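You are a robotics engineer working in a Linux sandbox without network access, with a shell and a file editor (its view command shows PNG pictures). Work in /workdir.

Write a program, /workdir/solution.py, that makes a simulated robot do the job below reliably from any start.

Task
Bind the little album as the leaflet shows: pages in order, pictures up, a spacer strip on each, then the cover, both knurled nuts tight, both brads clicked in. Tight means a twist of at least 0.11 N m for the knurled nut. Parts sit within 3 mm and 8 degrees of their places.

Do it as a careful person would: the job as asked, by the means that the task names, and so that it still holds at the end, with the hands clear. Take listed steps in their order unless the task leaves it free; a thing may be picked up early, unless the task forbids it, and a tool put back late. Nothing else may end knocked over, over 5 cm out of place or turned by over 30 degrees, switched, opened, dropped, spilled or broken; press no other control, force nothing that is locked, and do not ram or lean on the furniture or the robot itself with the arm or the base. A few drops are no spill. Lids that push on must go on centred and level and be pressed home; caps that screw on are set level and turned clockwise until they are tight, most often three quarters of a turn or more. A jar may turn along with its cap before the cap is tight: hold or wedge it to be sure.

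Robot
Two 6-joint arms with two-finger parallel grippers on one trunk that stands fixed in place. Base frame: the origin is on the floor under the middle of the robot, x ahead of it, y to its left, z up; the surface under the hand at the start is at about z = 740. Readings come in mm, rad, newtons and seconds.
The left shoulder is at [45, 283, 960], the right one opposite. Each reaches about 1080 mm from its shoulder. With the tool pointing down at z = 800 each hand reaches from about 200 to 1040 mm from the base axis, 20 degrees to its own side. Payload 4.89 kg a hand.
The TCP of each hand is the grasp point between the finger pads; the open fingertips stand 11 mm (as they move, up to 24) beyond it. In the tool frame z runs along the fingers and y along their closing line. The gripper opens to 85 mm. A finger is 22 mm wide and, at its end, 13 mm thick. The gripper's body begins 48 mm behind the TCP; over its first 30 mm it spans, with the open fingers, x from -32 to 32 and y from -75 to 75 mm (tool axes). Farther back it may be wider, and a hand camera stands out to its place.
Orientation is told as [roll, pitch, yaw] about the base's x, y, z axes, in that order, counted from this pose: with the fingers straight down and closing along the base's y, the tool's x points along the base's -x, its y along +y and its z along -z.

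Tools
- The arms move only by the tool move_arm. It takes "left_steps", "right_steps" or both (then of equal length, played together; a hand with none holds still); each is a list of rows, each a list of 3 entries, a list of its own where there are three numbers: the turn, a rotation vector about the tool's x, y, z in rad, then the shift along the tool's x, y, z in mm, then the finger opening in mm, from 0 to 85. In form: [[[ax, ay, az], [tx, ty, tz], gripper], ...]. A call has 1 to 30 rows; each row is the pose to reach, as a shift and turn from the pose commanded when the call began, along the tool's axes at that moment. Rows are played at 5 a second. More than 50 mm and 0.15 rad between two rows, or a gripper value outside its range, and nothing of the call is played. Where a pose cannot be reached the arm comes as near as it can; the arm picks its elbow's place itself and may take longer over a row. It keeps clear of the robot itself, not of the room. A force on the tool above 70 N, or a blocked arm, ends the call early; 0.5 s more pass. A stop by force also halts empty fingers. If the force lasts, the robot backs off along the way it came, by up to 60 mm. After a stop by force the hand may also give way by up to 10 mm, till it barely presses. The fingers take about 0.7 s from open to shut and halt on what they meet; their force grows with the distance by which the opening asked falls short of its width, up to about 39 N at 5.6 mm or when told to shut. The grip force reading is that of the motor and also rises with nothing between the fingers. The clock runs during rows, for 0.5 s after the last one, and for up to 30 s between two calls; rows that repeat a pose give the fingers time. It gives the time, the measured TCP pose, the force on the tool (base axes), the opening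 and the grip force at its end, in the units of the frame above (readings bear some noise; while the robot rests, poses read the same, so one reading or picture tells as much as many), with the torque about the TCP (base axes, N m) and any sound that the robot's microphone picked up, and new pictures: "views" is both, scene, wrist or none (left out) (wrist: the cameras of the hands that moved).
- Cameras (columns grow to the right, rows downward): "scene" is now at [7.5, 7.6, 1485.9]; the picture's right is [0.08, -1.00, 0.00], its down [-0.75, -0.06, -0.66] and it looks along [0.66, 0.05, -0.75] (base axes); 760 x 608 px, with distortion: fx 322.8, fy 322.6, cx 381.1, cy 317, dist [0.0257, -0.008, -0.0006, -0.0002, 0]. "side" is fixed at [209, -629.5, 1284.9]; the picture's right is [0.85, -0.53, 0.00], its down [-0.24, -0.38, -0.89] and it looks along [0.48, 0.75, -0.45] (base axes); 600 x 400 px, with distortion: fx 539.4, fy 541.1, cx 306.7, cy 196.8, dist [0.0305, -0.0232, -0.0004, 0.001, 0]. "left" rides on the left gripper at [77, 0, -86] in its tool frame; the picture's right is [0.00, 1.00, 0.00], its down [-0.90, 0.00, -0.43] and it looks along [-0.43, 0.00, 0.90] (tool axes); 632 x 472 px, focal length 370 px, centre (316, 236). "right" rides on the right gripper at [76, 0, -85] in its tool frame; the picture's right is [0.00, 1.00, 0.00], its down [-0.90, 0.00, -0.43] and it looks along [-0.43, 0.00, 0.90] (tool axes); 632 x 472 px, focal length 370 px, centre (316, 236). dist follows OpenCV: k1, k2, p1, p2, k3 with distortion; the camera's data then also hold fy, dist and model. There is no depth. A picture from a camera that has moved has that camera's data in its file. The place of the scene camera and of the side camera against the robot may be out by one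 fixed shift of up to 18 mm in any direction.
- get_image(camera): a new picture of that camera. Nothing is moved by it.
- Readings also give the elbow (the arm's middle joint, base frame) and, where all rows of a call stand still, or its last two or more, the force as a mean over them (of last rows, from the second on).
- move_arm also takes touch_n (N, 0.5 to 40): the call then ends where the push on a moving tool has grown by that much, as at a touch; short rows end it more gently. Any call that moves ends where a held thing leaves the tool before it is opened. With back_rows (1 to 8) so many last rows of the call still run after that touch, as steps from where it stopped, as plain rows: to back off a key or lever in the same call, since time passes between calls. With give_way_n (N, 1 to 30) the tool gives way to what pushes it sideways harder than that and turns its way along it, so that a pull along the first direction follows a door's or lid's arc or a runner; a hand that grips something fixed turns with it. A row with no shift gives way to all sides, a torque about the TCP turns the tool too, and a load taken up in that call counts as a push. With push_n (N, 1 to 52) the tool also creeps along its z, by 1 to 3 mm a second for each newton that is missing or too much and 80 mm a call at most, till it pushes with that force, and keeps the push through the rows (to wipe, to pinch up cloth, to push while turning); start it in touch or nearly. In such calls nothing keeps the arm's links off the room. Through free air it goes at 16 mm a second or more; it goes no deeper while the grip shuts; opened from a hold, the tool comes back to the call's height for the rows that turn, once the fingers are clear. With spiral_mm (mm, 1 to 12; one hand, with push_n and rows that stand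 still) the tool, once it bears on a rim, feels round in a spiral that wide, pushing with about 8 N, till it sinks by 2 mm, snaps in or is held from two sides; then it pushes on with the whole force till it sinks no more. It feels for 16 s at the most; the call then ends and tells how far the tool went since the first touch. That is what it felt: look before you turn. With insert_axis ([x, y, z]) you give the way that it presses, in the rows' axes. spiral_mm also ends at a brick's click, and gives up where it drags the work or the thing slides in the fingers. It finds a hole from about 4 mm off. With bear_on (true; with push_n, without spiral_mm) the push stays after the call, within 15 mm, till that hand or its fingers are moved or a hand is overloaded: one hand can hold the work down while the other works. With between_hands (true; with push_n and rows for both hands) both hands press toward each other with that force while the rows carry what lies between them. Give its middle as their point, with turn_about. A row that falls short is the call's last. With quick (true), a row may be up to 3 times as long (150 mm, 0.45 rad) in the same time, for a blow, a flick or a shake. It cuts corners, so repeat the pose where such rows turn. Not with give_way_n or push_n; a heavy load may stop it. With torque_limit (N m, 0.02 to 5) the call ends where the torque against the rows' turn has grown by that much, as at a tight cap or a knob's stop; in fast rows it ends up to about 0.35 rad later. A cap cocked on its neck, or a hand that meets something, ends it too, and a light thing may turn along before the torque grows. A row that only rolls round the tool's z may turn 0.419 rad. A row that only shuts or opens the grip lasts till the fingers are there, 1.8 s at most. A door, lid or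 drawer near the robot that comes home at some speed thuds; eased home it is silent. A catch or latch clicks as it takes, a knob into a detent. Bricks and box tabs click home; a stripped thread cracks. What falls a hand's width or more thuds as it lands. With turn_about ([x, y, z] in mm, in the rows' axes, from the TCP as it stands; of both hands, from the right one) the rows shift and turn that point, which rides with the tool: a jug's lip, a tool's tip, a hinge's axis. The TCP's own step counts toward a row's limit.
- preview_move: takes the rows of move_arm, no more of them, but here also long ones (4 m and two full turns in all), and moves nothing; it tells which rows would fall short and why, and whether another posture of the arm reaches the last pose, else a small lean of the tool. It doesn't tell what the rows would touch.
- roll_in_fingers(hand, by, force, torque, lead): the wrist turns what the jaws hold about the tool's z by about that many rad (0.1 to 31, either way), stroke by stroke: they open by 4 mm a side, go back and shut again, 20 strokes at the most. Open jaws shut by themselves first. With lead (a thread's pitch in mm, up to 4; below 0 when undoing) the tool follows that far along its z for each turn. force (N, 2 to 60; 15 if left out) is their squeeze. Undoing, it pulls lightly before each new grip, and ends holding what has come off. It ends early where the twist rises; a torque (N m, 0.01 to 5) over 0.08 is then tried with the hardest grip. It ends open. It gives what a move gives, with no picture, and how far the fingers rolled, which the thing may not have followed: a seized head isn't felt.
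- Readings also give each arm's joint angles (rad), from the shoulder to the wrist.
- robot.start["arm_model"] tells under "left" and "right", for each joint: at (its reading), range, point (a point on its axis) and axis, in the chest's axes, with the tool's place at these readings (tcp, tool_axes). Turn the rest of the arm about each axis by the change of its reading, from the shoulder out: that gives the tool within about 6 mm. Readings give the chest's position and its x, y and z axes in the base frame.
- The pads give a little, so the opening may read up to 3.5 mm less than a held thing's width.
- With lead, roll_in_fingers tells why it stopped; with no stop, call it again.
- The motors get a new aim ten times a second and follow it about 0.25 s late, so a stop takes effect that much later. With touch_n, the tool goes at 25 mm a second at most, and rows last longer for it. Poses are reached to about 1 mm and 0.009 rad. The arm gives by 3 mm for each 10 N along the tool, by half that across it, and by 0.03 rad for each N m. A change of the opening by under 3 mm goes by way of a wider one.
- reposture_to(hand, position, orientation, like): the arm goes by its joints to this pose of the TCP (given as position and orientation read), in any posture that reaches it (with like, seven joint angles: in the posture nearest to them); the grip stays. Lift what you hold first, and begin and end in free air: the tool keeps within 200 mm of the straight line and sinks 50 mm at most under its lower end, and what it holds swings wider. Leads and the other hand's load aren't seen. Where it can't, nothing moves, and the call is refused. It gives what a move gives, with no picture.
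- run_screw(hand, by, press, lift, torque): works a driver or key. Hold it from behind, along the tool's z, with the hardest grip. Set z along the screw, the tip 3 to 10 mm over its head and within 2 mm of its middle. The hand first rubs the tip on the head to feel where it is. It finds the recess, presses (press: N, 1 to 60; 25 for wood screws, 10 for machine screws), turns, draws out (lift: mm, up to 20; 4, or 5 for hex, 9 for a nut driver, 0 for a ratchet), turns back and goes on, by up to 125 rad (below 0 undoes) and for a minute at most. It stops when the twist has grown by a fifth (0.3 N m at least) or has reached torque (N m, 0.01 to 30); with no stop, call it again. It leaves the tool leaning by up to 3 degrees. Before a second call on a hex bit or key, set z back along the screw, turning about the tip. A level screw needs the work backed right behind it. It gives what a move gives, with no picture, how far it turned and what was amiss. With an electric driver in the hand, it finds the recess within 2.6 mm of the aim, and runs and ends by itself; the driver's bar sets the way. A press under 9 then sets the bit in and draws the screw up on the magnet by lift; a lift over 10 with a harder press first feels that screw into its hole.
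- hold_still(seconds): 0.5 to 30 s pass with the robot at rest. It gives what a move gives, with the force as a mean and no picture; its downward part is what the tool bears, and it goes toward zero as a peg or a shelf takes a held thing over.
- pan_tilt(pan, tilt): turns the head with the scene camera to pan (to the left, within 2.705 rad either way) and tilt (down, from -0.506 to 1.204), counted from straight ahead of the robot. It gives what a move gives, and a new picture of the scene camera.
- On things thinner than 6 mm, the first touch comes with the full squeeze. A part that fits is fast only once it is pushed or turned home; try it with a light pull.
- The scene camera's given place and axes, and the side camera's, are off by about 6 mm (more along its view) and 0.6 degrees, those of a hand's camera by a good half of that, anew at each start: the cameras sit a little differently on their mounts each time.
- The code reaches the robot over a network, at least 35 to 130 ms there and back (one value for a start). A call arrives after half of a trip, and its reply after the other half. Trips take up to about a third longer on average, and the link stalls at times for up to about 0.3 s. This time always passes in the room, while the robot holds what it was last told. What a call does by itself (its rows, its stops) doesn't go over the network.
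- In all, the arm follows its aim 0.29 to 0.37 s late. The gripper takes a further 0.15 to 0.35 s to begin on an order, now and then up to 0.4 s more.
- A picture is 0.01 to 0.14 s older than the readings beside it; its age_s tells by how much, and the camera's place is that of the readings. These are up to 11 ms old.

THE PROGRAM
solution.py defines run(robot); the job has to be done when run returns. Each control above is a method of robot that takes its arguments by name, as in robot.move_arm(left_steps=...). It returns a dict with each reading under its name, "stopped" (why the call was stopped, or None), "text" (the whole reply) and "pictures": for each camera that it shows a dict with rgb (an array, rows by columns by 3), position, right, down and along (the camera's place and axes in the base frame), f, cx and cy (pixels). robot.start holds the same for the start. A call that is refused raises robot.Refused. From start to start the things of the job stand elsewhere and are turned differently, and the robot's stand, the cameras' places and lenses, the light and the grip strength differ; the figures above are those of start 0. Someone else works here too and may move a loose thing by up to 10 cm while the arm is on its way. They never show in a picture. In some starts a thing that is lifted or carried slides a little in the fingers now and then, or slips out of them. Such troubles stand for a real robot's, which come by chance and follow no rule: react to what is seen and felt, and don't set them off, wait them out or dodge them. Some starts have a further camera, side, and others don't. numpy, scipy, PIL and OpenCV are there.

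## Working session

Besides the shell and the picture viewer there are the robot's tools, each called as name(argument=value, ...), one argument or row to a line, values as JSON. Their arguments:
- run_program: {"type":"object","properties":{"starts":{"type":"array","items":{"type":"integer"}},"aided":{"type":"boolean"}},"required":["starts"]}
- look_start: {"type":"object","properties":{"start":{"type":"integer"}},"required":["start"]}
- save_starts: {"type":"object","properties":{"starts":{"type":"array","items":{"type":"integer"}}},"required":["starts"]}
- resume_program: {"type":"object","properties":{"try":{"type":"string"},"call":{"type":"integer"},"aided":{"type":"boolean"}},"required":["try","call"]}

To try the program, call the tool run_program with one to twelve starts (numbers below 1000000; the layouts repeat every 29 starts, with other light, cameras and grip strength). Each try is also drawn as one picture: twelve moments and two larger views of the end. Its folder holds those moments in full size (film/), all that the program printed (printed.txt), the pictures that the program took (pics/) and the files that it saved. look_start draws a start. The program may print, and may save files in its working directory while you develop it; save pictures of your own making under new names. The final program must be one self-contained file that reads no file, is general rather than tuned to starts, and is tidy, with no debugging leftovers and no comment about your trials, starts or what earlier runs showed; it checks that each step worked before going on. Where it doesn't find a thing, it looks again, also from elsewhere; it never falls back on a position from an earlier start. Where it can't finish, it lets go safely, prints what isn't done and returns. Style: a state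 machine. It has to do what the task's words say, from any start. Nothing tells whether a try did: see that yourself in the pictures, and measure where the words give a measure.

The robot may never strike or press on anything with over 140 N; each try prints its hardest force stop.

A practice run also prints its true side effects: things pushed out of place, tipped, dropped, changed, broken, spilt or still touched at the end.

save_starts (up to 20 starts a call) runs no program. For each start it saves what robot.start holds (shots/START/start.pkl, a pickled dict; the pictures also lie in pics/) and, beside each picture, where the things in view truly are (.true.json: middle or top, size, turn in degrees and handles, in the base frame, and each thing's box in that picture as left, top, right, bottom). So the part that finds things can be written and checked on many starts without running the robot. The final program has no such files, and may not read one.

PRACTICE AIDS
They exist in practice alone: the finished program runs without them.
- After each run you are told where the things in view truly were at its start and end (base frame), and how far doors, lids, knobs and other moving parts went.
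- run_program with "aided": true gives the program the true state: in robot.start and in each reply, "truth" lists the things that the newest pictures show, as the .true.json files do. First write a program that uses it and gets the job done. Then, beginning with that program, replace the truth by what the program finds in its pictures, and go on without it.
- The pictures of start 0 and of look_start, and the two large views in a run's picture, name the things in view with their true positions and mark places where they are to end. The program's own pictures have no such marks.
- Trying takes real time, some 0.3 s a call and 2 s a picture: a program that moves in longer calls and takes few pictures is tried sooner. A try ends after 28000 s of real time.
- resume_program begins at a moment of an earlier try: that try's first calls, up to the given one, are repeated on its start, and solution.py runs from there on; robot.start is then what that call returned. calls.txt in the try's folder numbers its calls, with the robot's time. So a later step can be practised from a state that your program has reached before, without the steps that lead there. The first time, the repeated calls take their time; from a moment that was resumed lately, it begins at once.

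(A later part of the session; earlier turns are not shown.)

```bash
cd /workdir && ls -la . src dev tmp | head -120 && cat src/p1_geometry.py src/p2_models.py
```

```text
.:
total 48
drwxr-xr-x  9 agent agent  4096 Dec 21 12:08 .
drwxr-xr-x 22 root  root   4096 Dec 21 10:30 ..
drwxr-xr-x  2 agent agent  4096 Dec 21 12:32 dev
drwxr-xr-x  2 agent agent  4096 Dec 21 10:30 pics
drwxr-xr-x 27 agent agent  4096 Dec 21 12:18 runs
drwxr-xr-x 31 agent agent  4096 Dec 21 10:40 shots
-rw-r--r--  1 agent agent 11543 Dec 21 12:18 solution.py
drwxr-xr-x  2 agent agent  4096 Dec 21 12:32 src
drwxr-xr-x  3 agent agent  4096 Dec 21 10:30 start0
drwxr-xr-x  2 agent agent  4096 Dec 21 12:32 tmp

dev:
total 76
drwxr-xr-x 2 agent agent 4096 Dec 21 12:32 .
drwxr-xr-x 9 agent agent 4096 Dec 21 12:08 ..
-rw-r--r-- 1 agent agent  753 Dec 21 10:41 e1.py
-rw-r--r-- 1 agent agent 1588 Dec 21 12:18 e10.py
-rw-r--r-- 1 agent agent  843 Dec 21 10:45 e2.py
-rw-r--r-- 1 agent agent  635 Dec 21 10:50 e3.py
-rw-r--r-- 1 agent agent 1420 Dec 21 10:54 e4.py
-rw-r--r-- 1 agent agent  495 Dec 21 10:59 e5.py
-rw-r--r-- 1 agent agent 2065 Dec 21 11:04 e6.py
-rw-r--r-- 1 agent agent 3282 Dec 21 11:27 e7.py
-rw-r--r-- 1 agent agent 2364 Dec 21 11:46 e8.py
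-rw-r--r-- 1 agent agent 2619 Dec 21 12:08 e9.py
-rw-r--r-- 1 agent agent 4102 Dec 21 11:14 lib0.py
-rw-r--r-- 1 agent agent  863 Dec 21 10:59 lm.py
-rw-r--r-- 1 agent agent  747 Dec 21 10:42 mont.py
-rw-r--r-- 1 agent agent 1067 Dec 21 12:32 off.py
-rw-r--r-- 1 agent agent 1489 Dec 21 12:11 rec.py
-rw-r--r-- 1 agent agent 3826 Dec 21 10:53 vis0.py

src:
total 56
drwxr-xr-x 2 agent agent  4096 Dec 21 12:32 .
drwxr-xr-x 9 agent agent  4096 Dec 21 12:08 ..
-rw-r--r-- 1 agent agent  1831 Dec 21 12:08 dev_record.py
-rw-r--r-- 1 agent agent  2325 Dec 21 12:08 p1_geometry.py
-rw-r--r-- 1 agent agent 11167 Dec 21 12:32 p2_models.py
-rw-r--r-- 1 agent agent 19754 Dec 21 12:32 p3_vision.py
-rw-r--r-- 1 agent agent  6240 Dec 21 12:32 p4_arm.py

tmp:
total 6472
drwxr-xr-x 2 agent agent    4096 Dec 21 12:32 .
drwxr-xr-x 9 agent agent    4096 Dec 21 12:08 ..
-rw-r--r-- 1 agent agent    1140 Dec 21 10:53 a.py
-rw-r--r-- 1 agent agent    1919 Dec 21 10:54 b.py
-rw-r--r-- 1 agent agent    2190 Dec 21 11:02 c.py
-rw-r--r-- 1 agent agent 1252951 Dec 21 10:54 c0left.png
-rw-r--r-- 1 agent agent 1189779 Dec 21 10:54 c4left.png
-rw-r--r-- 1 agent agent 1205188 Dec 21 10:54 c4right.png
-rw-r--r-- 1 agent agent    4424 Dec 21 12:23 cal.pkl
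-rw-r--r-- 1 agent agent    2287 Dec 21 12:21 cal0.py
-rw-r--r-- 1 agent agent    1734 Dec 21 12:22 cal1.py
-rw-r--r-- 1 agent agent    9171 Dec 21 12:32 cal2.pkl
-rw-r--r-- 1 agent agent    3170 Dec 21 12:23 col.py
-rw-r--r-- 1 agent agent    2157 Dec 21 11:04 d.py
-rw-r--r-- 1 agent agent    1033 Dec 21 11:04 e.py
-rw-r--r-- 1 agent agent    1123 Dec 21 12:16 l.py
-rw-r--r-- 1 agent agent   51179 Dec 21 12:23 m.png
-rw-r--r-- 1 agent agent 2797624 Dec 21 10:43 m2.png
-rw-r--r-- 1 agent agent     662 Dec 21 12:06 r.py
-rw-r--r-- 1 agent agent     591 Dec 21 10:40 summ.py
-rw-r--r-- 1 agent agent   36190 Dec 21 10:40 summ.txt
-rw-r--r-- 1 agent agent    1010 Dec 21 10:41 summ2.py
-rw-r--r-- 1 agent agent    1613 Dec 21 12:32 t1.py
import enum
import itertools
import math
from dataclasses import dataclass, field

import cv2
import numpy as np
from scipy.optimize import least_squares, minimize
from scipy.spatial.transform import Rotation

# ---------------------------------------------------------------------------
# Geometry: poses are 4 x 4 matrices, lengths are mm, angles are rad.
# ---------------------------------------------------------------------------

UP = np.array([0.0, 0.0, 1.0])
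DOWN_AXES = np.diag([-1.0, 1.0, -1.0])
inv = np.linalg.inv
norm = np.linalg.norm


def pose(position=(0, 0, 0), axes=np.eye(3)):
    result = np.eye(4)
    result[:3, :3], result[:3, 3] = axes, position
    return result


def turn(vector):
    return cv2.Rodrigues(np.array(vector, float))[0]


def turn_vector(axes):
    return Rotation.from_matrix(axes[:3, :3]).as_rotvec()


def spin(angle):
    return turn([0, 0, angle])


def nudge(six):
    """A small motion: a shift in mm, then a turn in hundredths of a radian."""
    return pose(six[:3], turn(np.asarray(six[3:6]) / 100))


def shifted(frame, shift):
    return pose(frame[:3, 3] + shift, frame[:3, :3])


def at_height(frame, z):
    return shifted(frame, UP * (z - frame[2, 3]))


def apply(frame, points):
    return np.asarray(points, float) @ frame[:3, :3].T + frame[:3, 3]


def unit(vector):
    return np.asarray(vector, float) / max(norm(vector), 1e-9)


def wrap(angle, period=2 * math.pi):
    return (angle + period / 2) % period - period / 2


def tilt(frame):
    return math.acos(np.clip(frame[2, 2], -1, 1))


def swing(start, end):
    """The shortest turn, as a vector, that takes one direction to another."""
    axis = np.cross(start, end)
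    return unit(axis) * math.atan2(norm(axis), np.dot(start, end))


def heading(frame):
    """How far a frame is turned about its z once that is swung upright."""
    level = turn(swing(frame[:3, 2], UP)) @ frame[:3, :3]
    return math.atan2(level[1, 0], level[0, 0])


def hand_axes(yaw, lean_x=0.0, lean_y=0.0):
    return turn([lean_x, lean_y, 0]) @ spin(yaw) @ DOWN_AXES


def hand_angles(frame):
    """The inverse of hand_axes."""
    axes = frame[:3, :3] @ DOWN_AXES
    return np.array([heading(axes), *swing(UP, axes[:, 2])[:2]])


def corners(xs, ys, zs):
    return np.array(list(itertools.product(xs, ys, zs)), float)


# ---------------------------------------------------------------------------
# The kit. Places are in the board's frame: the origin is under the middle of
# the back cover, on the felt; x points to the leaflet and y to the pages.
# ---------------------------------------------------------------------------

TABLE_HEIGHT, BOARD_THICKNESS = 740.0, 9.0
BOARD_X, BOARD_Y = (-205.0, 125.0), (-360.0, 360.0)
TABLE_FRONT, TABLE_RIGHT = -235.0, -505.0
POSTS, POST_TOP = ((20.0, -36.0), (20.0, 36.0)), 58.0
BRAD_HOLES = ((-14.0, -41.0), (-14.0, 41.0))
BACK_COVER_TOP, LAYER, COVER_TOP = 5.5, 7.0, 46.0
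THREAD_START, THREAD_PITCH = 51.3, 0.8
RAIL_TOP = 9.0
PAGE_RESTS = {"red page": (-32, 295), "yellow page": (-135, 152), "blue page": (71, 152),
              "green page": (-135, 295), "purple page": (-32, 152), "front cover": (71, 295)}

# Boxes are (x, y, size in x, size in y, bottom, top).
PEGS = [(x, y, 18, 8, 0, 9) for x in (-150, -92, -34, 24, 82) for y in (-106, -198)]
BLOCK = (-80, -286, 24, 80, 0, 12)
JIG = ([(side * 33.85, 0, 9.8, 131.5, 0, 4.7) for side in (-1, 1)]
       + [(0, side * 60.85, 77.5, 9.8, 0, 4.7) for side in (-1, 1)])
RAILS = [(x, y + side * 45, 42, 8, 0, RAIL_TOP) for x, y in PAGE_RESTS.values() for side in (-1, 1)]
BOARD_RIM = ([(x, 0, 0.1, 720, -BOARD_THICKNESS, 0) for x in BOARD_X]
             + [(-40, y, 330, 0.1, -BOARD_THICKNESS, 0) for y in BOARD_Y])
WOODWORK = PEGS + [BLOCK] + JIG + RAILS + BOARD_RIM

# Tints are (log red / green, log green / blue), less the felt's.
WOOD, BRASS, PINK, YELLOW, TEAL = (0.14, 0.28), (0.2, 0.73), (0.4, -0.22), (0.12, 0.82), (-0.38, -0.22)


def box_corners(box, margin=0.0):
    x, y, size_x, size_y, bottom, top = box
    half_x, half_y = size_x / 2 + margin, size_y / 2 + margin
    return corners((x - half_x, x + half_x), (y - half_y, y + half_y), (bottom, top))


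def circle(x, y, radius, heights, count=12):
    angles = np.arange(count) * 2 * math.pi / count
    return np.array([[x + radius * math.cos(a), y + radius * math.sin(a), z] for z in heights for a in angles])


def plate(size_x, size_y, radius, heights, x=0.0):
    """The corners of a plate with rounded corners."""
    reach_x, reach_y = size_x / 2 - radius, size_y / 2 - radius
    return np.vstack([circle(x + sx * reach_x, sy * reach_y, radius, heights) for sx in (-1, 1) for sy in (-1, 1)])


def long_sides(size_x, thickness):
    return corners((-size_x / 2, size_x / 2), np.arange(-54, 54.1, 2), np.linspace(-thickness / 2, thickness / 2, 3))


@dataclass(eq=False)
class Kind:
    """A sort of part. Its frame is in the middle of its body, with z up and y along it."""
    name: str
    family: str
    tints: tuple        # one for each colour of the model
    solids: list        # (corners of a convex piece, index of its tint)
    marks: list         # (corners of a hole or picture in the top face)
    skin: np.ndarray    # points that fingers or the board may touch
    rest: float         # the frame's height over what the part stands on
    spare: float        # how far over its underside the fingertips stay

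    @property
    def flat(self):
        return self.family in ("page", "strip")


def page_kind(name, tint, thickness, picture):
    top = thickness / 2
    holes = [circle(x, y, 3.2, [top]) for x, y in POSTS]
    return Kind(name, "page", (tint,), [(plate(56, 110, 5, (-top, top)), 0)], holes + [picture],
                long_sides(56, thickness), rest=top, spare=-0.7)


PHOTO = plate(35, 84, 0.1, (1.6, 5.3), x=-6.5)
PAGES = [page_kind(name, tint, 3.2, PHOTO) for name, tint in (
    ("red page", (0.75, -0.02)), ("yellow page", YELLOW), ("blue page", (-0.35, -0.52)),
    ("green page", (-0.4, 0.43)), ("purple page", (0.26, -0.57)))]
COVER = page_kind("front cover", TEAL, 5.2, plate(24, 56, 0.1, [2.8], x=-11))
STRIP = Kind("spacer strip", "strip", (WOOD,), [(plate(16, 110, 3, (-2, 2)), 0)],
             [circle(0, y, 3.2, [2]) for _, y in POSTS], long_sides(16, 4), rest=2.0, spare=0.8)
NUT = Kind("knurled nut", "nut", (BRASS,), [(circle(0, 0, 11.4, (-6, 6), 24), 0)], [circle(0, 0, 2.5, [6])],
           circle(0, 0, 11.2, np.linspace(-6, 6, 7), 36), rest=6.0, spare=3.0)
PETALS = [np.vstack([circle(x, y, 3.7, (-5, 3)), circle(x, y, 2.6, [4.3]), [[x, y, 4.9]]])
          for x, y, _ in circle(0, 0, 6.7, [0], 6)[:, [1, 0, 2]]]
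BRAD_EYE = np.vstack([circle(0, 0, 3.4, [3]), circle(0, 0, 2.2, [4.8]), [[0, 0, 5.8]]])
BRAD_PIN = np.vstack([circle(0, 0, 2, (-5, -8.5)), circle(0, 0, 1, [-10])])
BRAD = Kind("daisy brad", "brad", (PINK, YELLOW), [(p, 0) for p in PETALS] + [(BRAD_EYE, 1), (BRAD_PIN, 1)], [],
            np.vstack([circle(x, y, 3.7, np.linspace(-5, 3, 5)) for x, y, _ in circle(0, 0, 6.7, [0], 6)[:, [1, 0, 2]]]
                      + [BRAD_EYE, BRAD_PIN]), rest=10.0, spare=2.0)

LEAFLET_STEPS = [kind for page in PAGES for kind in (page, STRIP)] + [COVER, NUT, NUT, BRAD, BRAD]


def tip_reach(opening):
    """How far the fingertips stand beyond the TCP."""
    return float(np.interp(opening, [0, 8, 16, 23, 30, 40, 56, 70, 85],
                           [23.9, 24.3, 24.3, 24.0, 23.4, 22.4, 19.8, 16.0, 10.8]))


def finger_solids(opening):
    """The fingers and their links as convex pieces in the tool's frame."""
    half, tip, solids = opening / 2, tip_reach(opening), []
    for side in (-1, 1):
        solids.append(np.vstack([corners((-11.2, 11.2), (side * half, side * (half + 8)), (tip, tip - 38)),
                                 corners((-11.2, 11.2), [side * (half + 14)], (tip - 12, tip - 38))]))
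        solids.append(np.vstack([corners((-14, 14), (side * (half + 6), side * (half + 28)), (tip - 30, tip - 45)),
                                 corners((-19.5, 19.5), (side * (half / 2 + 4), side * (0.6 * half + 48)), (-48, -36))]))
    return solids


HAND_BODY = np.vstack([corners((-32, 0, 32), (-70, -35, 0, 35, 70), (-48, -78)), corners((50, 102), (-26, 26), (-62, -110)),
                       circle(0, 0, 48, (-110, -160)), circle(0, 0, 70, (-200, -280))])


def hand_points(opening, shut_to=None):
    """Points on the underside of the hand, with the way that the fingertips sweep as they shut."""
    half, tip, along = opening / 2, tip_reach(opening), np.linspace(-11, 11, 7)
    points = [corners(along, half + np.array([0, 4, 8, 11.8]), [tip]), corners(along, [half + 14], [tip - 14]),
              corners((-11, 11), (half, half + 12), (tip - 7, tip - 14, tip - 22)),
              corners((-14, 0, 14), (half + 18, half + 26), [tip - 32]), corners((-20, 0, 20), [0.6 * half + 48], [-36])]
    if shut_to is not None:
        for width in np.linspace(shut_to + 1.5, opening, 3):
            points.append(corners(along, (width / 2, width / 2 + 11), [tip_reach(width)]))
    points = np.vstack(points)
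    return np.vstack([points, points * [1, -1, 1], HAND_BODY])


class Bench:
    """What stands on the table: the board with its fittings, the album so far and loose things."""

    ORIGIN, SHAPE = np.array([-330.0, -640.0]), (750, 1160)
    LOOSE_HEIGHT = 15.0

    def __init__(self):
        self.placed = []
        x, y = np.meshgrid(*(np.arange(n) + o for n, o in zip(self.SHAPE, self.ORIGIN)), indexing="ij")
        on_board = (abs(x - np.mean(BOARD_X)) < np.ptp(BOARD_X) / 2 + 0.5) & (abs(y) < BOARD_Y[1] + 0.5)
        self.floor = np.where(on_board, 0.0, np.where(y < TABLE_RIGHT - 10, 10.0, -BOARD_THICKNESS))
        self.cells = np.dstack([x, y, self.floor]).astype(np.float32)
        self.leaflet = np.where(abs(y - 10) < 205, np.clip((x - 152) / 0.49, 0, 266) - BOARD_THICKNESS, -99.0)
        self.near_leaflet = np.where(abs(y - 28) < 245, np.clip((x - 138) / 0.49, 0, 270) - BOARD_THICKNESS, -99.0)
        self.loose = np.zeros(self.SHAPE, bool)
        self.refresh()

    def count(self, family):
        return sum(kind.family == family for kind, _ in self.placed)

    def album(self, family=None):
        """The back cover, the posts and the parts that are in place, as boxes."""
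        boxes = [(0, 0, 57, 111, 0, BACK_COVER_TOP)] if family is None else []
        if family in (None, "nut"):
            boxes += [(x, y, 5, 5, 0, POST_TOP) for x, y in POSTS]
        for kind, place in self.placed:
            if family in (None, kind.family):
                points = apply(place, np.vstack([piece for piece, _ in kind.solids] + kind.marks))
                low, high = points.min(0), points.max(0)
                boxes.append((*(low + high)[:2] / 2, *(high - low)[:2], low[2], high[2]))
        return boxes

    def lookalikes(self, kind):
        """Fixed things that have the colour of this kind of part."""
        return WOODWORK if kind is STRIP else [] if kind.family == "page" else self.album(kind.family)

    def refresh(self):
        """Rebuilds the height maps: of what is certain, and of that with all that may be in the way."""
        self.fixed = np.maximum(self.floor, self.leaflet)
        for box in WOODWORK + self.album():
            (i0, j0, _), (i1, j1, _) = np.round(box_corners(box, 0.3)[[0, -1]] - [*self.ORIGIN, 0]).astype(int)
            patch = self.fixed[i0:i1 + 1, j0:j1 + 1]
            np.maximum(patch, box[5], out=patch)
        self.cautious = np.maximum(np.maximum(self.fixed, self.near_leaflet), self.floor + self.LOOSE_HEIGHT * self.loose)

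    def lookup(self, grid, points):
        index = np.round(np.asarray(points)[..., :2] - self.ORIGIN).astype(int)
        return grid[np.clip(index[..., 0], 0, self.SHAPE[0] - 1), np.clip(index[..., 1], 0, self.SHAPE[1] - 1)]

    def clearances(self, grid, frame, points):
        placed = apply(frame, points)
        return placed[:, 2] - self.lookup(grid, placed)

    def window(self, centre, radius):
        low, high = (np.clip(np.round(centre[:2] - self.ORIGIN + r), 0, self.SHAPE).astype(int) for r in (-radius, radius))
        return slice(low[0], high[0]), slice(low[1], high[1])

    def note_loose(self, views, centre, radius, but=None):
        """Marks as taken the spots where no view shows bare felt or table. but is a (kind, pose) to leave out."""
        window = self.window(centre, radius)
        points = self.cells[window] + np.float32([0, 0, 2.5])
        bare, foreign = np.zeros((2, *points.shape[:2]), bool)
        for view in views:
            known = view.cover([box_corners(box, 1.2) for box in WOODWORK + self.album()], grow=1)
            plain = norm(view.tints - np.float32([-0.02, -0.03]), axis=2) < 0.13
            if but:
                plain |= view.cover([apply(but[1], piece) for piece, _ in but[0].solids], grow=4)
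            state = view.sample(np.where(view.free & plain, 1, 2 * (view.free & ~known)).astype(np.uint8), points)
            bare |= state == 1
            foreign |= state == 2
        taken = cv2.morphologyEx((foreign & ~bare).astype(np.uint8), cv2.MORPH_OPEN, np.ones((3, 3))) > 0
        self.loose[window] = np.where(bare | foreign, taken, self.loose[window])
        self.refresh()

    @staticmethod
    def may_hold_parts(x, y):
        """Whether a spot is on the table and not behind the leaflet's foot."""
        return (x > TABLE_FRONT - 15) & (y > TABLE_RIGHT) & (y < 480) & (x < np.where(abs(y - 28) < 245, 157, 250))
```

```bash
cd /workdir && cat src/p3_vision.py
```

```text
# ---------------------------------------------------------------------------
# Seeing
# ---------------------------------------------------------------------------

def log_tints(image):
    logs = np.log(image.astype(np.float32) + 4)
    return logs[..., :2] - logs[..., 1:]


def likeness(tints, tint):
    """From 0 to 1: how much of a pixel is of this tint rather than grey."""
    size = norm(tint)
    along = tints @ np.float32(tint) / size ** 2
    across = abs(tints @ np.float32([tint[1], -tint[0]])) / size
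    most = 1.8 if tint == WOOD else 3.0
    return (np.clip((along - 0.44) / 0.2, 0, 1) * np.clip((most - along) / 0.2, 0, 1)
            * np.clip((0.18 - across) / 0.05, 0, 1)).astype(np.float32)


def board_from_scene(picture):
    """Where the coloured pages on their rests put the board, and how many pages agree."""
    step, z = 4.0, TABLE_HEIGHT + BOARD_THICKNESS
    xs, ys = np.arange(250, 1250, step), np.arange(-500, 800, step)
    points = corners(xs, ys, [z + RAIL_TOP]) - picture["position"]
    axes = np.array([picture["right"], picture["down"], picture["along"]])
    lens = np.array([[picture["f"], 0, picture["cx"]], [0, picture.get("fy", picture["f"]), picture["cy"]], [0, 0, 1]])
    rays = points @ axes.T
    rays[:, 2] = np.maximum(rays[:, 2], 0.5 * norm(rays[:, :2], axis=1))
    pixels = cv2.projectPoints(rays, np.zeros(3), np.zeros(3), lens, np.array(picture.get("dist", np.zeros(5))))[0]
    image = cv2.remap(picture["rgb"], pixels.reshape(len(xs), len(ys), 2).astype(np.float32), None, cv2.INTER_LINEAR)
    tints = log_tints(image)
    tints -= np.median(tints[image.min(axis=2) > 40], axis=0)
    shares = [np.minimum(cv2.blur(likeness(tints, kind.tints[0]), (28, 14)) / 0.5, 1.3) for kind in PAGES + [COVER]]
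    best = (-1.0, None)
    for yaw in sorted(np.arange(-0.3, 0.31, 0.05), key=abs):
        offsets = [np.round(spin(yaw)[:2, :2] @ rest / step).astype(int) for rest in PAGE_RESTS.values()]
        votes = sum(np.roll(share, -offset, axis=(0, 1)) for share, offset in zip(shares, offsets))
        votes = cv2.GaussianBlur(votes, (0, 0), 1.5)
        i, j = np.unravel_index(votes.argmax(), votes.shape)
        if votes[i, j] > best[0] + 0.15:
            best = (float(votes[i, j]), pose([xs[i], ys[j], z], spin(yaw)))
    return best


class View:
    """A hand camera's picture, with its place and with what the fingers leave free."""

    def __init__(self, arm):
        picture = arm.reply["pictures"][arm.side]
        self.arm, self.focal = arm, picture["f"]
        self.middle = np.array([picture["cx"], picture["cy"]]) - 0.5
        self.image = cv2.GaussianBlur(picture["rgb"].astype(np.float32), (0, 0), 0.6)
        self.hand_in_base = pose(arm.reply[arm.side + "_position"], camera_axes(picture) @ arm.stated_eye[:3, :3].T)
        self.width = arm.width
        self.update()

    def update(self):
        """Takes over the arm's present calibration."""
        self.hand = inv(self.arm.board) @ self.hand_in_base
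        self.camera = self.hand @ self.arm.eye
        self.tints = log_tints(self.image) - self.arm.felt
        self.free = ~self.cover([apply(self.hand, piece) for piece in finger_solids(self.width)], grow=2)
        self.free[-75:, :50] = self.free[-75:, -50:] = False
        self.evidences = {}

    def project(self, points, camera=None):
        camera = self.camera if camera is None else camera
        rays = (np.asarray(points) - camera[:3, 3]) @ camera[:3, :3]
        return rays[..., :2] / np.maximum(rays[..., 2:], 5.0) * self.focal + self.middle

    def sample(self, image, points):
        """An image's values at a grid of points; 0 outside it."""
        mode = cv2.INTER_NEAREST if image.dtype == np.uint8 else cv2.INTER_LINEAR
        return cv2.remap(image, self.project(points).astype(np.float32), None, mode)

    def cover(self, solids, grow=0):
        """The pixels that these convex pieces cover."""
        mask = np.zeros(self.image.shape[:2], np.uint8)
        for piece in solids:
            cv2.fillConvexPoly(mask, cv2.convexHull(np.round(self.project(piece)).astype(np.int32)), 1)
        return cv2.dilate(mask, np.ones((2 * grow + 1,) * 2, np.uint8)) > 0

    def evidence(self, kind, bench):
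        """For each of a kind's tints where it shows, and how much each pixel counts."""
        if kind not in self.evidences:
            layers = np.dstack([likeness(self.tints, tint) for tint in kind.tints])
            body = layers[..., 0]
            if kind is NUT:
                body[(self.image[..., 1] > 225) & (self.tints[..., 1] > 0.15) & (self.tints[..., 0] < 0.08)] = 1
            if kind in (NUT, STRIP):
                light = self.image[..., 0] * body
                around = cv2.morphologyEx(light, cv2.MORPH_CLOSE, cv2.getStructuringElement(cv2.MORPH_ELLIPSE, (25, 25)))
                body *= np.clip((self.image[..., 0] / (around + 1) - 0.6) / 0.2, 0, 1)
            hidden = self.cover([box_corners(box, 0.8) for box in bench.lookalikes(kind)], grow=1)
            self.evidences[kind] = layers, (self.free * ~hidden).astype(np.float32)
        return self.evidences[kind]


def camera_axes(picture):
    return Rotation.from_matrix(np.c_[picture["right"], picture["down"], picture["along"]]).as_matrix()


def top_edges(x, y, size_x, size_y, z, outward=1):
    """Points along a level rectangle, each with the direction that leads off the wood."""
    rows = []
    for axis, half, other in ((0, size_x / 2, size_y / 2), (1, size_y / 2, size_x / 2)):
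        for side, offset in itertools.product((-1, 1), np.linspace(2.5 - other, other - 2.5, max(2, round(other / 1.8)))):
            row = np.array([x, y, z, 0, 0, 0], float)
            row[[axis, 1 - axis, 3 + axis]] += side * half, offset, side * outward
            rows.append(row)
    return np.array(rows)


BOARD_EDGES = np.vstack([top_edges(0, 0, 77.5, 131.5, 4.7), top_edges(0, 0, 57.9, 111.9, 4.7, -1)]
                        + [top_edges(x, y, size_x - 0.2, size_y - 0.2, top) for x, y, size_x, size_y, _, top in PEGS + [BLOCK]])


def find_edges(view, camera, free, reach):
    """Looks for the woodwork's top edges within reach pixels of where they should show."""
    points, outward = BOARD_EDGES[:, :3], BOARD_EDGES[:, 3:]
    pixels = view.project(points, camera)
    along = view.project(points + 0.3 * np.cross(UP, outward), camera) - pixels
    normals = np.c_[along[:, 1], -along[:, 0]] / (norm(along, axis=1)[:, None] + 1e-9)
    normals *= np.sign(((view.project(points + 0.3 * outward, camera) - pixels) * normals).sum(1))[:, None]
    steps = np.arange(-reach - 2.5, reach + 2.6, 0.5)
    line = (pixels[:, None] + normals[:, None] * steps[None, :, None]).astype(np.float32)
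    seen = cv2.remap(free.astype(np.uint8), line, None, cv2.INTER_NEAREST).all(axis=1)
    profile = cv2.remap(view.image, line, None, cv2.INTER_LINEAR)
    wood = cv2.remap(likeness(view.tints, WOOD), line, None, cv2.INTER_LINEAR)[:, :-8]
    light = profile.sum(axis=2)
    drop = (light[:, 3:-5] - light[:, 5:-3]) / math.sqrt(3)
    peak = (drop >= np.roll(drop, 1, axis=1)) & (drop > np.roll(drop, -1, axis=1))
    bright = (light[:, :-8] / (light.max(axis=1, keepdims=True) + 1)) ** 4
    merit = peak * drop * wood * bright / (1 + (steps[4:-4] / (1.5 * reach)) ** 2)
    rows, best = np.arange(len(points)), np.clip(merit.argmax(axis=1), 1, merit.shape[1] - 2)
    before, at, after = (drop[rows, best + k] for k in (-1, 0, 1))
    offset = steps[4:-4][best] + 0.25 * np.clip((before - after) / np.minimum(before - 2 * at + after, -1e-6), -1, 1)
    found = seen & (merit[rows, best] > 3)
    return points[found], (pixels + normals * offset[:, None])[found], normals[found]


def board_shift(four):
    return nudge([*four[:3], 0, 0, four[3]])


def fit_board(views, bench, spread, reaches):
    """Fits the camera's mount (6 numbers) and the board's place (4) to the woodwork's edges.

    spread tells how far each number may be off. Returns the numbers, how many edges fit and their share."""
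    def cameras(x):
        return [inv(board_shift(x[6:])) @ view.camera @ nudge(x[:6]) for view in views]

    def misses(x):
        return np.concatenate([((view.project(points, camera) - pixels) * normals).sum(1)
                               for view, camera, (points, pixels, normals) in zip(views, cameras(x), edges)])

    free = [view.free & ~view.cover([box_corners(box) for box in bench.album()[3:]]) for view in views]
    x = np.zeros(10)
    for reach in reaches:
        edges = [find_edges(view, camera, mask, reach) for view, camera, mask in zip(views, cameras(x), free)]
        scaled = least_squares(lambda s: np.r_[misses(s * spread), 0.3 * s], x / spread, loss="soft_l1" if reach > 4 else "cauchy",
                               f_scale=max(0.3, reach / 8), x_scale=1 / np.maximum(spread, 0.1), max_nfev=15).x
        x = scaled * spread
    good = abs(misses(x)) < 0.7
    return x, int(good.sum()), good.mean() if len(good) else 0.0


def best_match(maps, templates):
    """For each cell the best score of any template on any map, and which map and template gave it."""
    scores = np.array([[cv2.filter2D(values, -1, template, borderType=cv2.BORDER_REPLICATE) for template in templates]
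                       for values in maps]).reshape(-1, *maps[0].shape)
    return scores.max(axis=0), np.divmod(scores.argmax(axis=0), len(templates))


def jig_from_view(view):
    """The shift of the board that lays the jig and the pegs on the wood in a view."""
    step, xs, ys = 1.5, np.arange(-240, 240.1, 1.5), np.arange(-300, 300.1, 1.5)
    grid = corners(xs, ys, [5]).reshape(len(xs), len(ys), 3)
    wood = view.sample(likeness(view.tints, WOOD) * view.free, grid).astype(np.float32)
    teal = view.sample(likeness(view.tints, TEAL) * view.free, grid).astype(np.float32)
    yaws, local = np.arange(-0.15, 0.151, 0.025), corners(*[np.arange(-84, 84.1, step)] * 2, [0]).reshape(113, 113, 3)
    templates = []
    for yaw in yaws:
        x, y, _ = np.moveaxis(abs(local @ spin(yaw)), 2, 0)
        inside, rim = (x < 28) & (y < 55), (x > 29) & (x < 38.5) & (y < 65.5) | (y > 56) & (y < 65.5) & (x < 38.5)
        templates.append(np.float32(rim / rim.sum() - inside / inside.sum()) / 2)
    score, (_, which) = best_match([wood - teal], templates)
    i, j = np.unravel_index(score.argmax(), score.shape)
    return float(score[i, j]), pose([xs[i], ys[j], 0], spin(yaws[which[i, j]]))


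def footprint_template(kind, yaw, step):
    """Weights that add up a kind's tint over its footprint and take off what lies around it."""
    reach = step * math.ceil((70 if kind.flat else 22) / step)
    axis = np.arange(-reach, reach + 0.1, step)
    x, y, _ = np.moveaxis(corners(axis, axis, [0]).reshape(len(axis), len(axis), 3) @ spin(yaw), 2, 0)
    if kind is STRIP:
        inside, around = (abs(x) < 5.5) & (abs(y) < 53), (abs(x) > 12) & (abs(x) < 18) & (abs(y) < 53) | (abs(x) < 6) & (abs(y) > 58)
    elif kind.flat:
        inside = (abs(x) < 27) & (abs(y) < 54) & ((x > 12) | (abs(y) > 44))
        around = (abs(x) < 36) & (abs(y) < 63) & ((abs(x) > 31) | (abs(y) > 58)) | (abs(x + 8) < 12) & (abs(y) < 30)
    else:
        inside, around = np.hypot(x, y) < 9, abs(np.hypot(x, y) - 19) < 3
    return np.float32(inside / inside.sum() - (0.4 if kind.flat else 0.8) * around / around.sum())


def spot(kind, views, bench, centre, radius, heights=None):
    """Likely poses of parts of a kind, the best first, as (score, pose).

    With heights, the views have to agree at one of them; without, each view speaks for itself."""
    step = 2.0 if kind.flat else 1.5
    cells = bench.cells[bench.window(centre, radius)]
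    xs, ys = (np.arange(cells[0, 0, k], cells[-1, -1, k], step) for k in (0, 1))
    grid = corners(xs, ys, [0]).reshape(len(xs), len(ys), 3)
    allowed = bench.may_hold_parts(grid[..., 0], grid[..., 1])

    def rectified(view, z):
        layers, weight = view.evidence(kind, bench)
        shown = layers[..., 0] if kind is not BRAD else cv2.morphologyEx(layers[..., 0], cv2.MORPH_CLOSE, np.ones((9, 9)))
        return view.sample((shown - 0.3) * weight, grid + UP * z) + 0.3

    levels = heights or [kind.rest + (RAIL_TOP if kind.family == "page" else 0)] * len(views)
    maps = ([np.mean([rectified(view, z) for view in views], axis=0) for z in heights] if heights
            else [rectified(view, z) for view, z in zip(views, levels)])
    yaws = np.arange(0, math.pi * (1 if kind is STRIP else 2), math.pi / 30 if kind is STRIP else math.pi / 18) if kind.flat else [0.0]
    score, (which_map, which_yaw) = best_match(maps, [footprint_template(kind, yaw, step) for yaw in yaws])
    score[~allowed] = 0
    found = []
    while score.max() > 0.42 and len(found) < 10:
        i, j = np.unravel_index(score.argmax(), score.shape)
        place = pose([xs[i], ys[j], levels[which_map[i, j]]], spin(yaws[which_yaw[i, j]]))
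        found.append((float(score[i, j]), place))
        x, y, _ = np.moveaxis(abs(apply(inv(place), grid)), 2, 0)
        score[(x < (18 if kind is STRIP else 60)) & (y < 85) if kind.flat else np.hypot(x, y) < 21] = 0
    return found


class Matcher:
    """Draws a part's model into some views and moves it until it covers the part's tints."""

    FINE = 3

    def __init__(self, kind, views, bench, near):
        self.kind, self.patches = kind, []
        self.pieces = [piece for piece, _ in kind.solids] + kind.marks
        self.points, self.splits = np.vstack(self.pieces), np.cumsum([len(piece) for piece in self.pieces])[:-1]
        self.middles = np.array([piece.mean(axis=0) for piece, _ in kind.solids])
        for view in views:
            layers, weight = view.evidence(kind, bench)
            pixels = view.project(apply(near, self.points))
            margin = 12 * view.focal / norm(near[:3, 3] - view.camera[:3, 3])
            (u0, v0), (u1, v1) = (np.clip(np.round(edge), 0, weight.shape[::-1]).astype(int)
                                  for edge in (pixels.min(axis=0) - margin, pixels.max(axis=0) + margin))
            if u1 - u0 > 15 and v1 - v0 > 15:
                self.patches.append((view, np.array([u0, v0]), layers[v0:v1, u0:u1], weight[v0:v1, u0:u1, None]))

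    def draw(self, place, view, corner, shape):
        pixels = (view.project(apply(place, self.points)) - corner + 0.5) * self.FINE - 0.5
        hulls = [cv2.convexHull(piece) for piece in np.split(np.round(pixels * 16).astype(np.int32), self.splits)]
        eye = apply(inv(place), view.camera[:3, 3])
        canvas = np.zeros((shape[0] * self.FINE, shape[1] * self.FINE, shape[2]), np.uint8)
        for k in np.argsort(-norm(self.middles - eye, axis=1)):
            cv2.fillConvexPoly(canvas, hulls[k], (0, 255) if self.kind.solids[k][1] else (255, 0), shift=4)
        if eye[2] > 0:
            for hull in hulls[len(self.middles):]:
                cv2.fillConvexPoly(canvas, hull, 0, shift=4)
        return cv2.resize(canvas, shape[1::-1], interpolation=cv2.INTER_AREA).reshape(shape) * np.float32(1 / 255)

    def misses(self, place, blur):
        """The blurred difference between drawing and pictures, thinned out to match the blur."""
        skip = max(1, int(blur))
        parts = [cv2.GaussianBlur((self.draw(place, view, corner, layers.shape) - layers) * weight, (0, 0), blur)
                 for view, corner, layers, weight in self.patches]
        return np.concatenate([part[::skip, ::skip].ravel() for part in parts] + [[0.0]]) * skip

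    def cost(self, place, blur=1.0):
        return float(np.square(self.misses(place, blur)).sum())

    def refine(self, place, spread, blurs=(4, 2, 1), axes=None):
        """Gauss-Newton. spread tells how far each of the six numbers of a nudge, in these axes, may go."""
        pivot = pose(place[:3, 3], place[:3, :3] if axes is None else axes)
        spread = np.asarray(spread, float)
        moving, x = np.flatnonzero(spread), np.zeros(6)
        probes = np.array([0.4, 0.4, 0.6, 1, 3, 1] if self.kind.flat else [0.4, 0.4, 0.6, 5, 5, 5])

        def moved(six):
            return pivot @ nudge(six) @ inv(pivot) @ place

        def total(six, residual):
            return residual @ residual + np.square(six[moving] / spread[moving]).sum()

        for blur in blurs:
            residual = self.misses(moved(x), blur)
            for _ in range(5):
                slopes = np.array([(self.misses(moved(x + np.eye(6)[k] * probes[k]), blur) - residual) / probes[k] for k in moving])
                stiffness = np.diag(1 / spread[moving] ** 2)
                change = np.zeros(6)
                change[moving] = -np.linalg.solve(slopes @ slopes.T + stiffness, slopes @ residual + stiffness @ x[moving])
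                trials = [(x + share * change, self.misses(moved(x + share * change), blur)) for share in (0.5, 1, 2)]
                best = min(trials, key=lambda trial: total(*trial))
                gain = total(x, residual) - total(*best)
                if gain > 0:
                    x, residual = best
                if gain < 0.004 * total(x, residual):
                    break
        return moved(x)

    def agreement(self, place):
        """The share of the model that shows its tints, in the worst view that sees enough of it."""
        shares = []
        for view, corner, layers, weight in self.patches:
            drawn = self.draw(place, view, corner, layers.shape).sum(axis=2, keepdims=True)
            if (drawn * weight).sum() > 0.3 * drawn.sum() + 30:
                shares.append((drawn * weight * layers.max(axis=2, keepdims=True)).sum() / (drawn * weight).sum())
        return float(min(shares, default=0.0))


def attitudes(kind, place):
    """Poses to start from: the ways that a part may lie."""
    if kind.flat:
        turns = [(0, 0, 0), (0.25, 0, 0), (-0.25, 0, 0), (0, 0.8, 0), (0, -0.8, 0)]
        return [place @ pose(axes=turn(vector)) for vector in turns]
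    leans = [(0.0, 0.0)] + [(lean, k * 2 * math.pi / count) for lean, count in ((0.55, 8), (1.05, 10), (1.57, 12)) for k in range(count)]
    if kind is BRAD:
        leans += [(math.pi - lean, way) for lean, way in leans if lean < 1.5]
    spins = np.arange(3) * math.pi / 9 if kind is BRAD else [0.0]
    return [pose(place[:3, 3], spin(way) @ turn([lean, 0, 0]) @ spin(twist)) for lean, way in leans for twist in spins]


def levelled(place, z):
    return pose([*place[:2, 3], z], spin(heading(place)))


@dataclass
class Sighting:
    """A part as it was seen: its pose, whether it lies level, and how well the model fits."""
    place: np.ndarray
    level: bool
    agreement: float


def fit_part(kind, views, bench, rough, search=True):
    """The pose of the part near a rough one, from views that show it from different sides."""
    matcher = Matcher(kind, views, bench, rough)
    spread = [10, 10, 10, 30, 60, 20] if kind.flat else [10, 10, 10, 60, 60, 0 if kind is NUT else 60]
    starts = sorted(attitudes(kind, rough), key=lambda place: matcher.cost(place, 2))[:5] if search else []
    fits = [matcher.refine(place, spread, (4, 2)) for place in starts + [rough]]
    place = matcher.refine(min(fits, key=matcher.cost), spread, (1,))
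    if kind in (STRIP, NUT) and place[2, 2] < 0:
        place = place @ pose(axes=turn([0, math.pi, 0]))
    floor = float(bench.lookup(bench.floor, place[:3, 3]))
    support = min((floor, RAIL_TOP), key=lambda z: abs(z + kind.rest - place[2, 3]))
    pitched = kind.flat and abs(place[2, 1]) > 0.035
    level = abs(support + kind.rest - place[2, 3]) < 1.6 and not pitched and tilt(place) < (0.3 if kind is STRIP else 0.18)
    if level:
        place = matcher.refine(levelled(place, support + kind.rest), [5, 5, 0, 0, 0, spread[5]], (1,))
    return Sighting(place, level, matcher.agreement(place))
```

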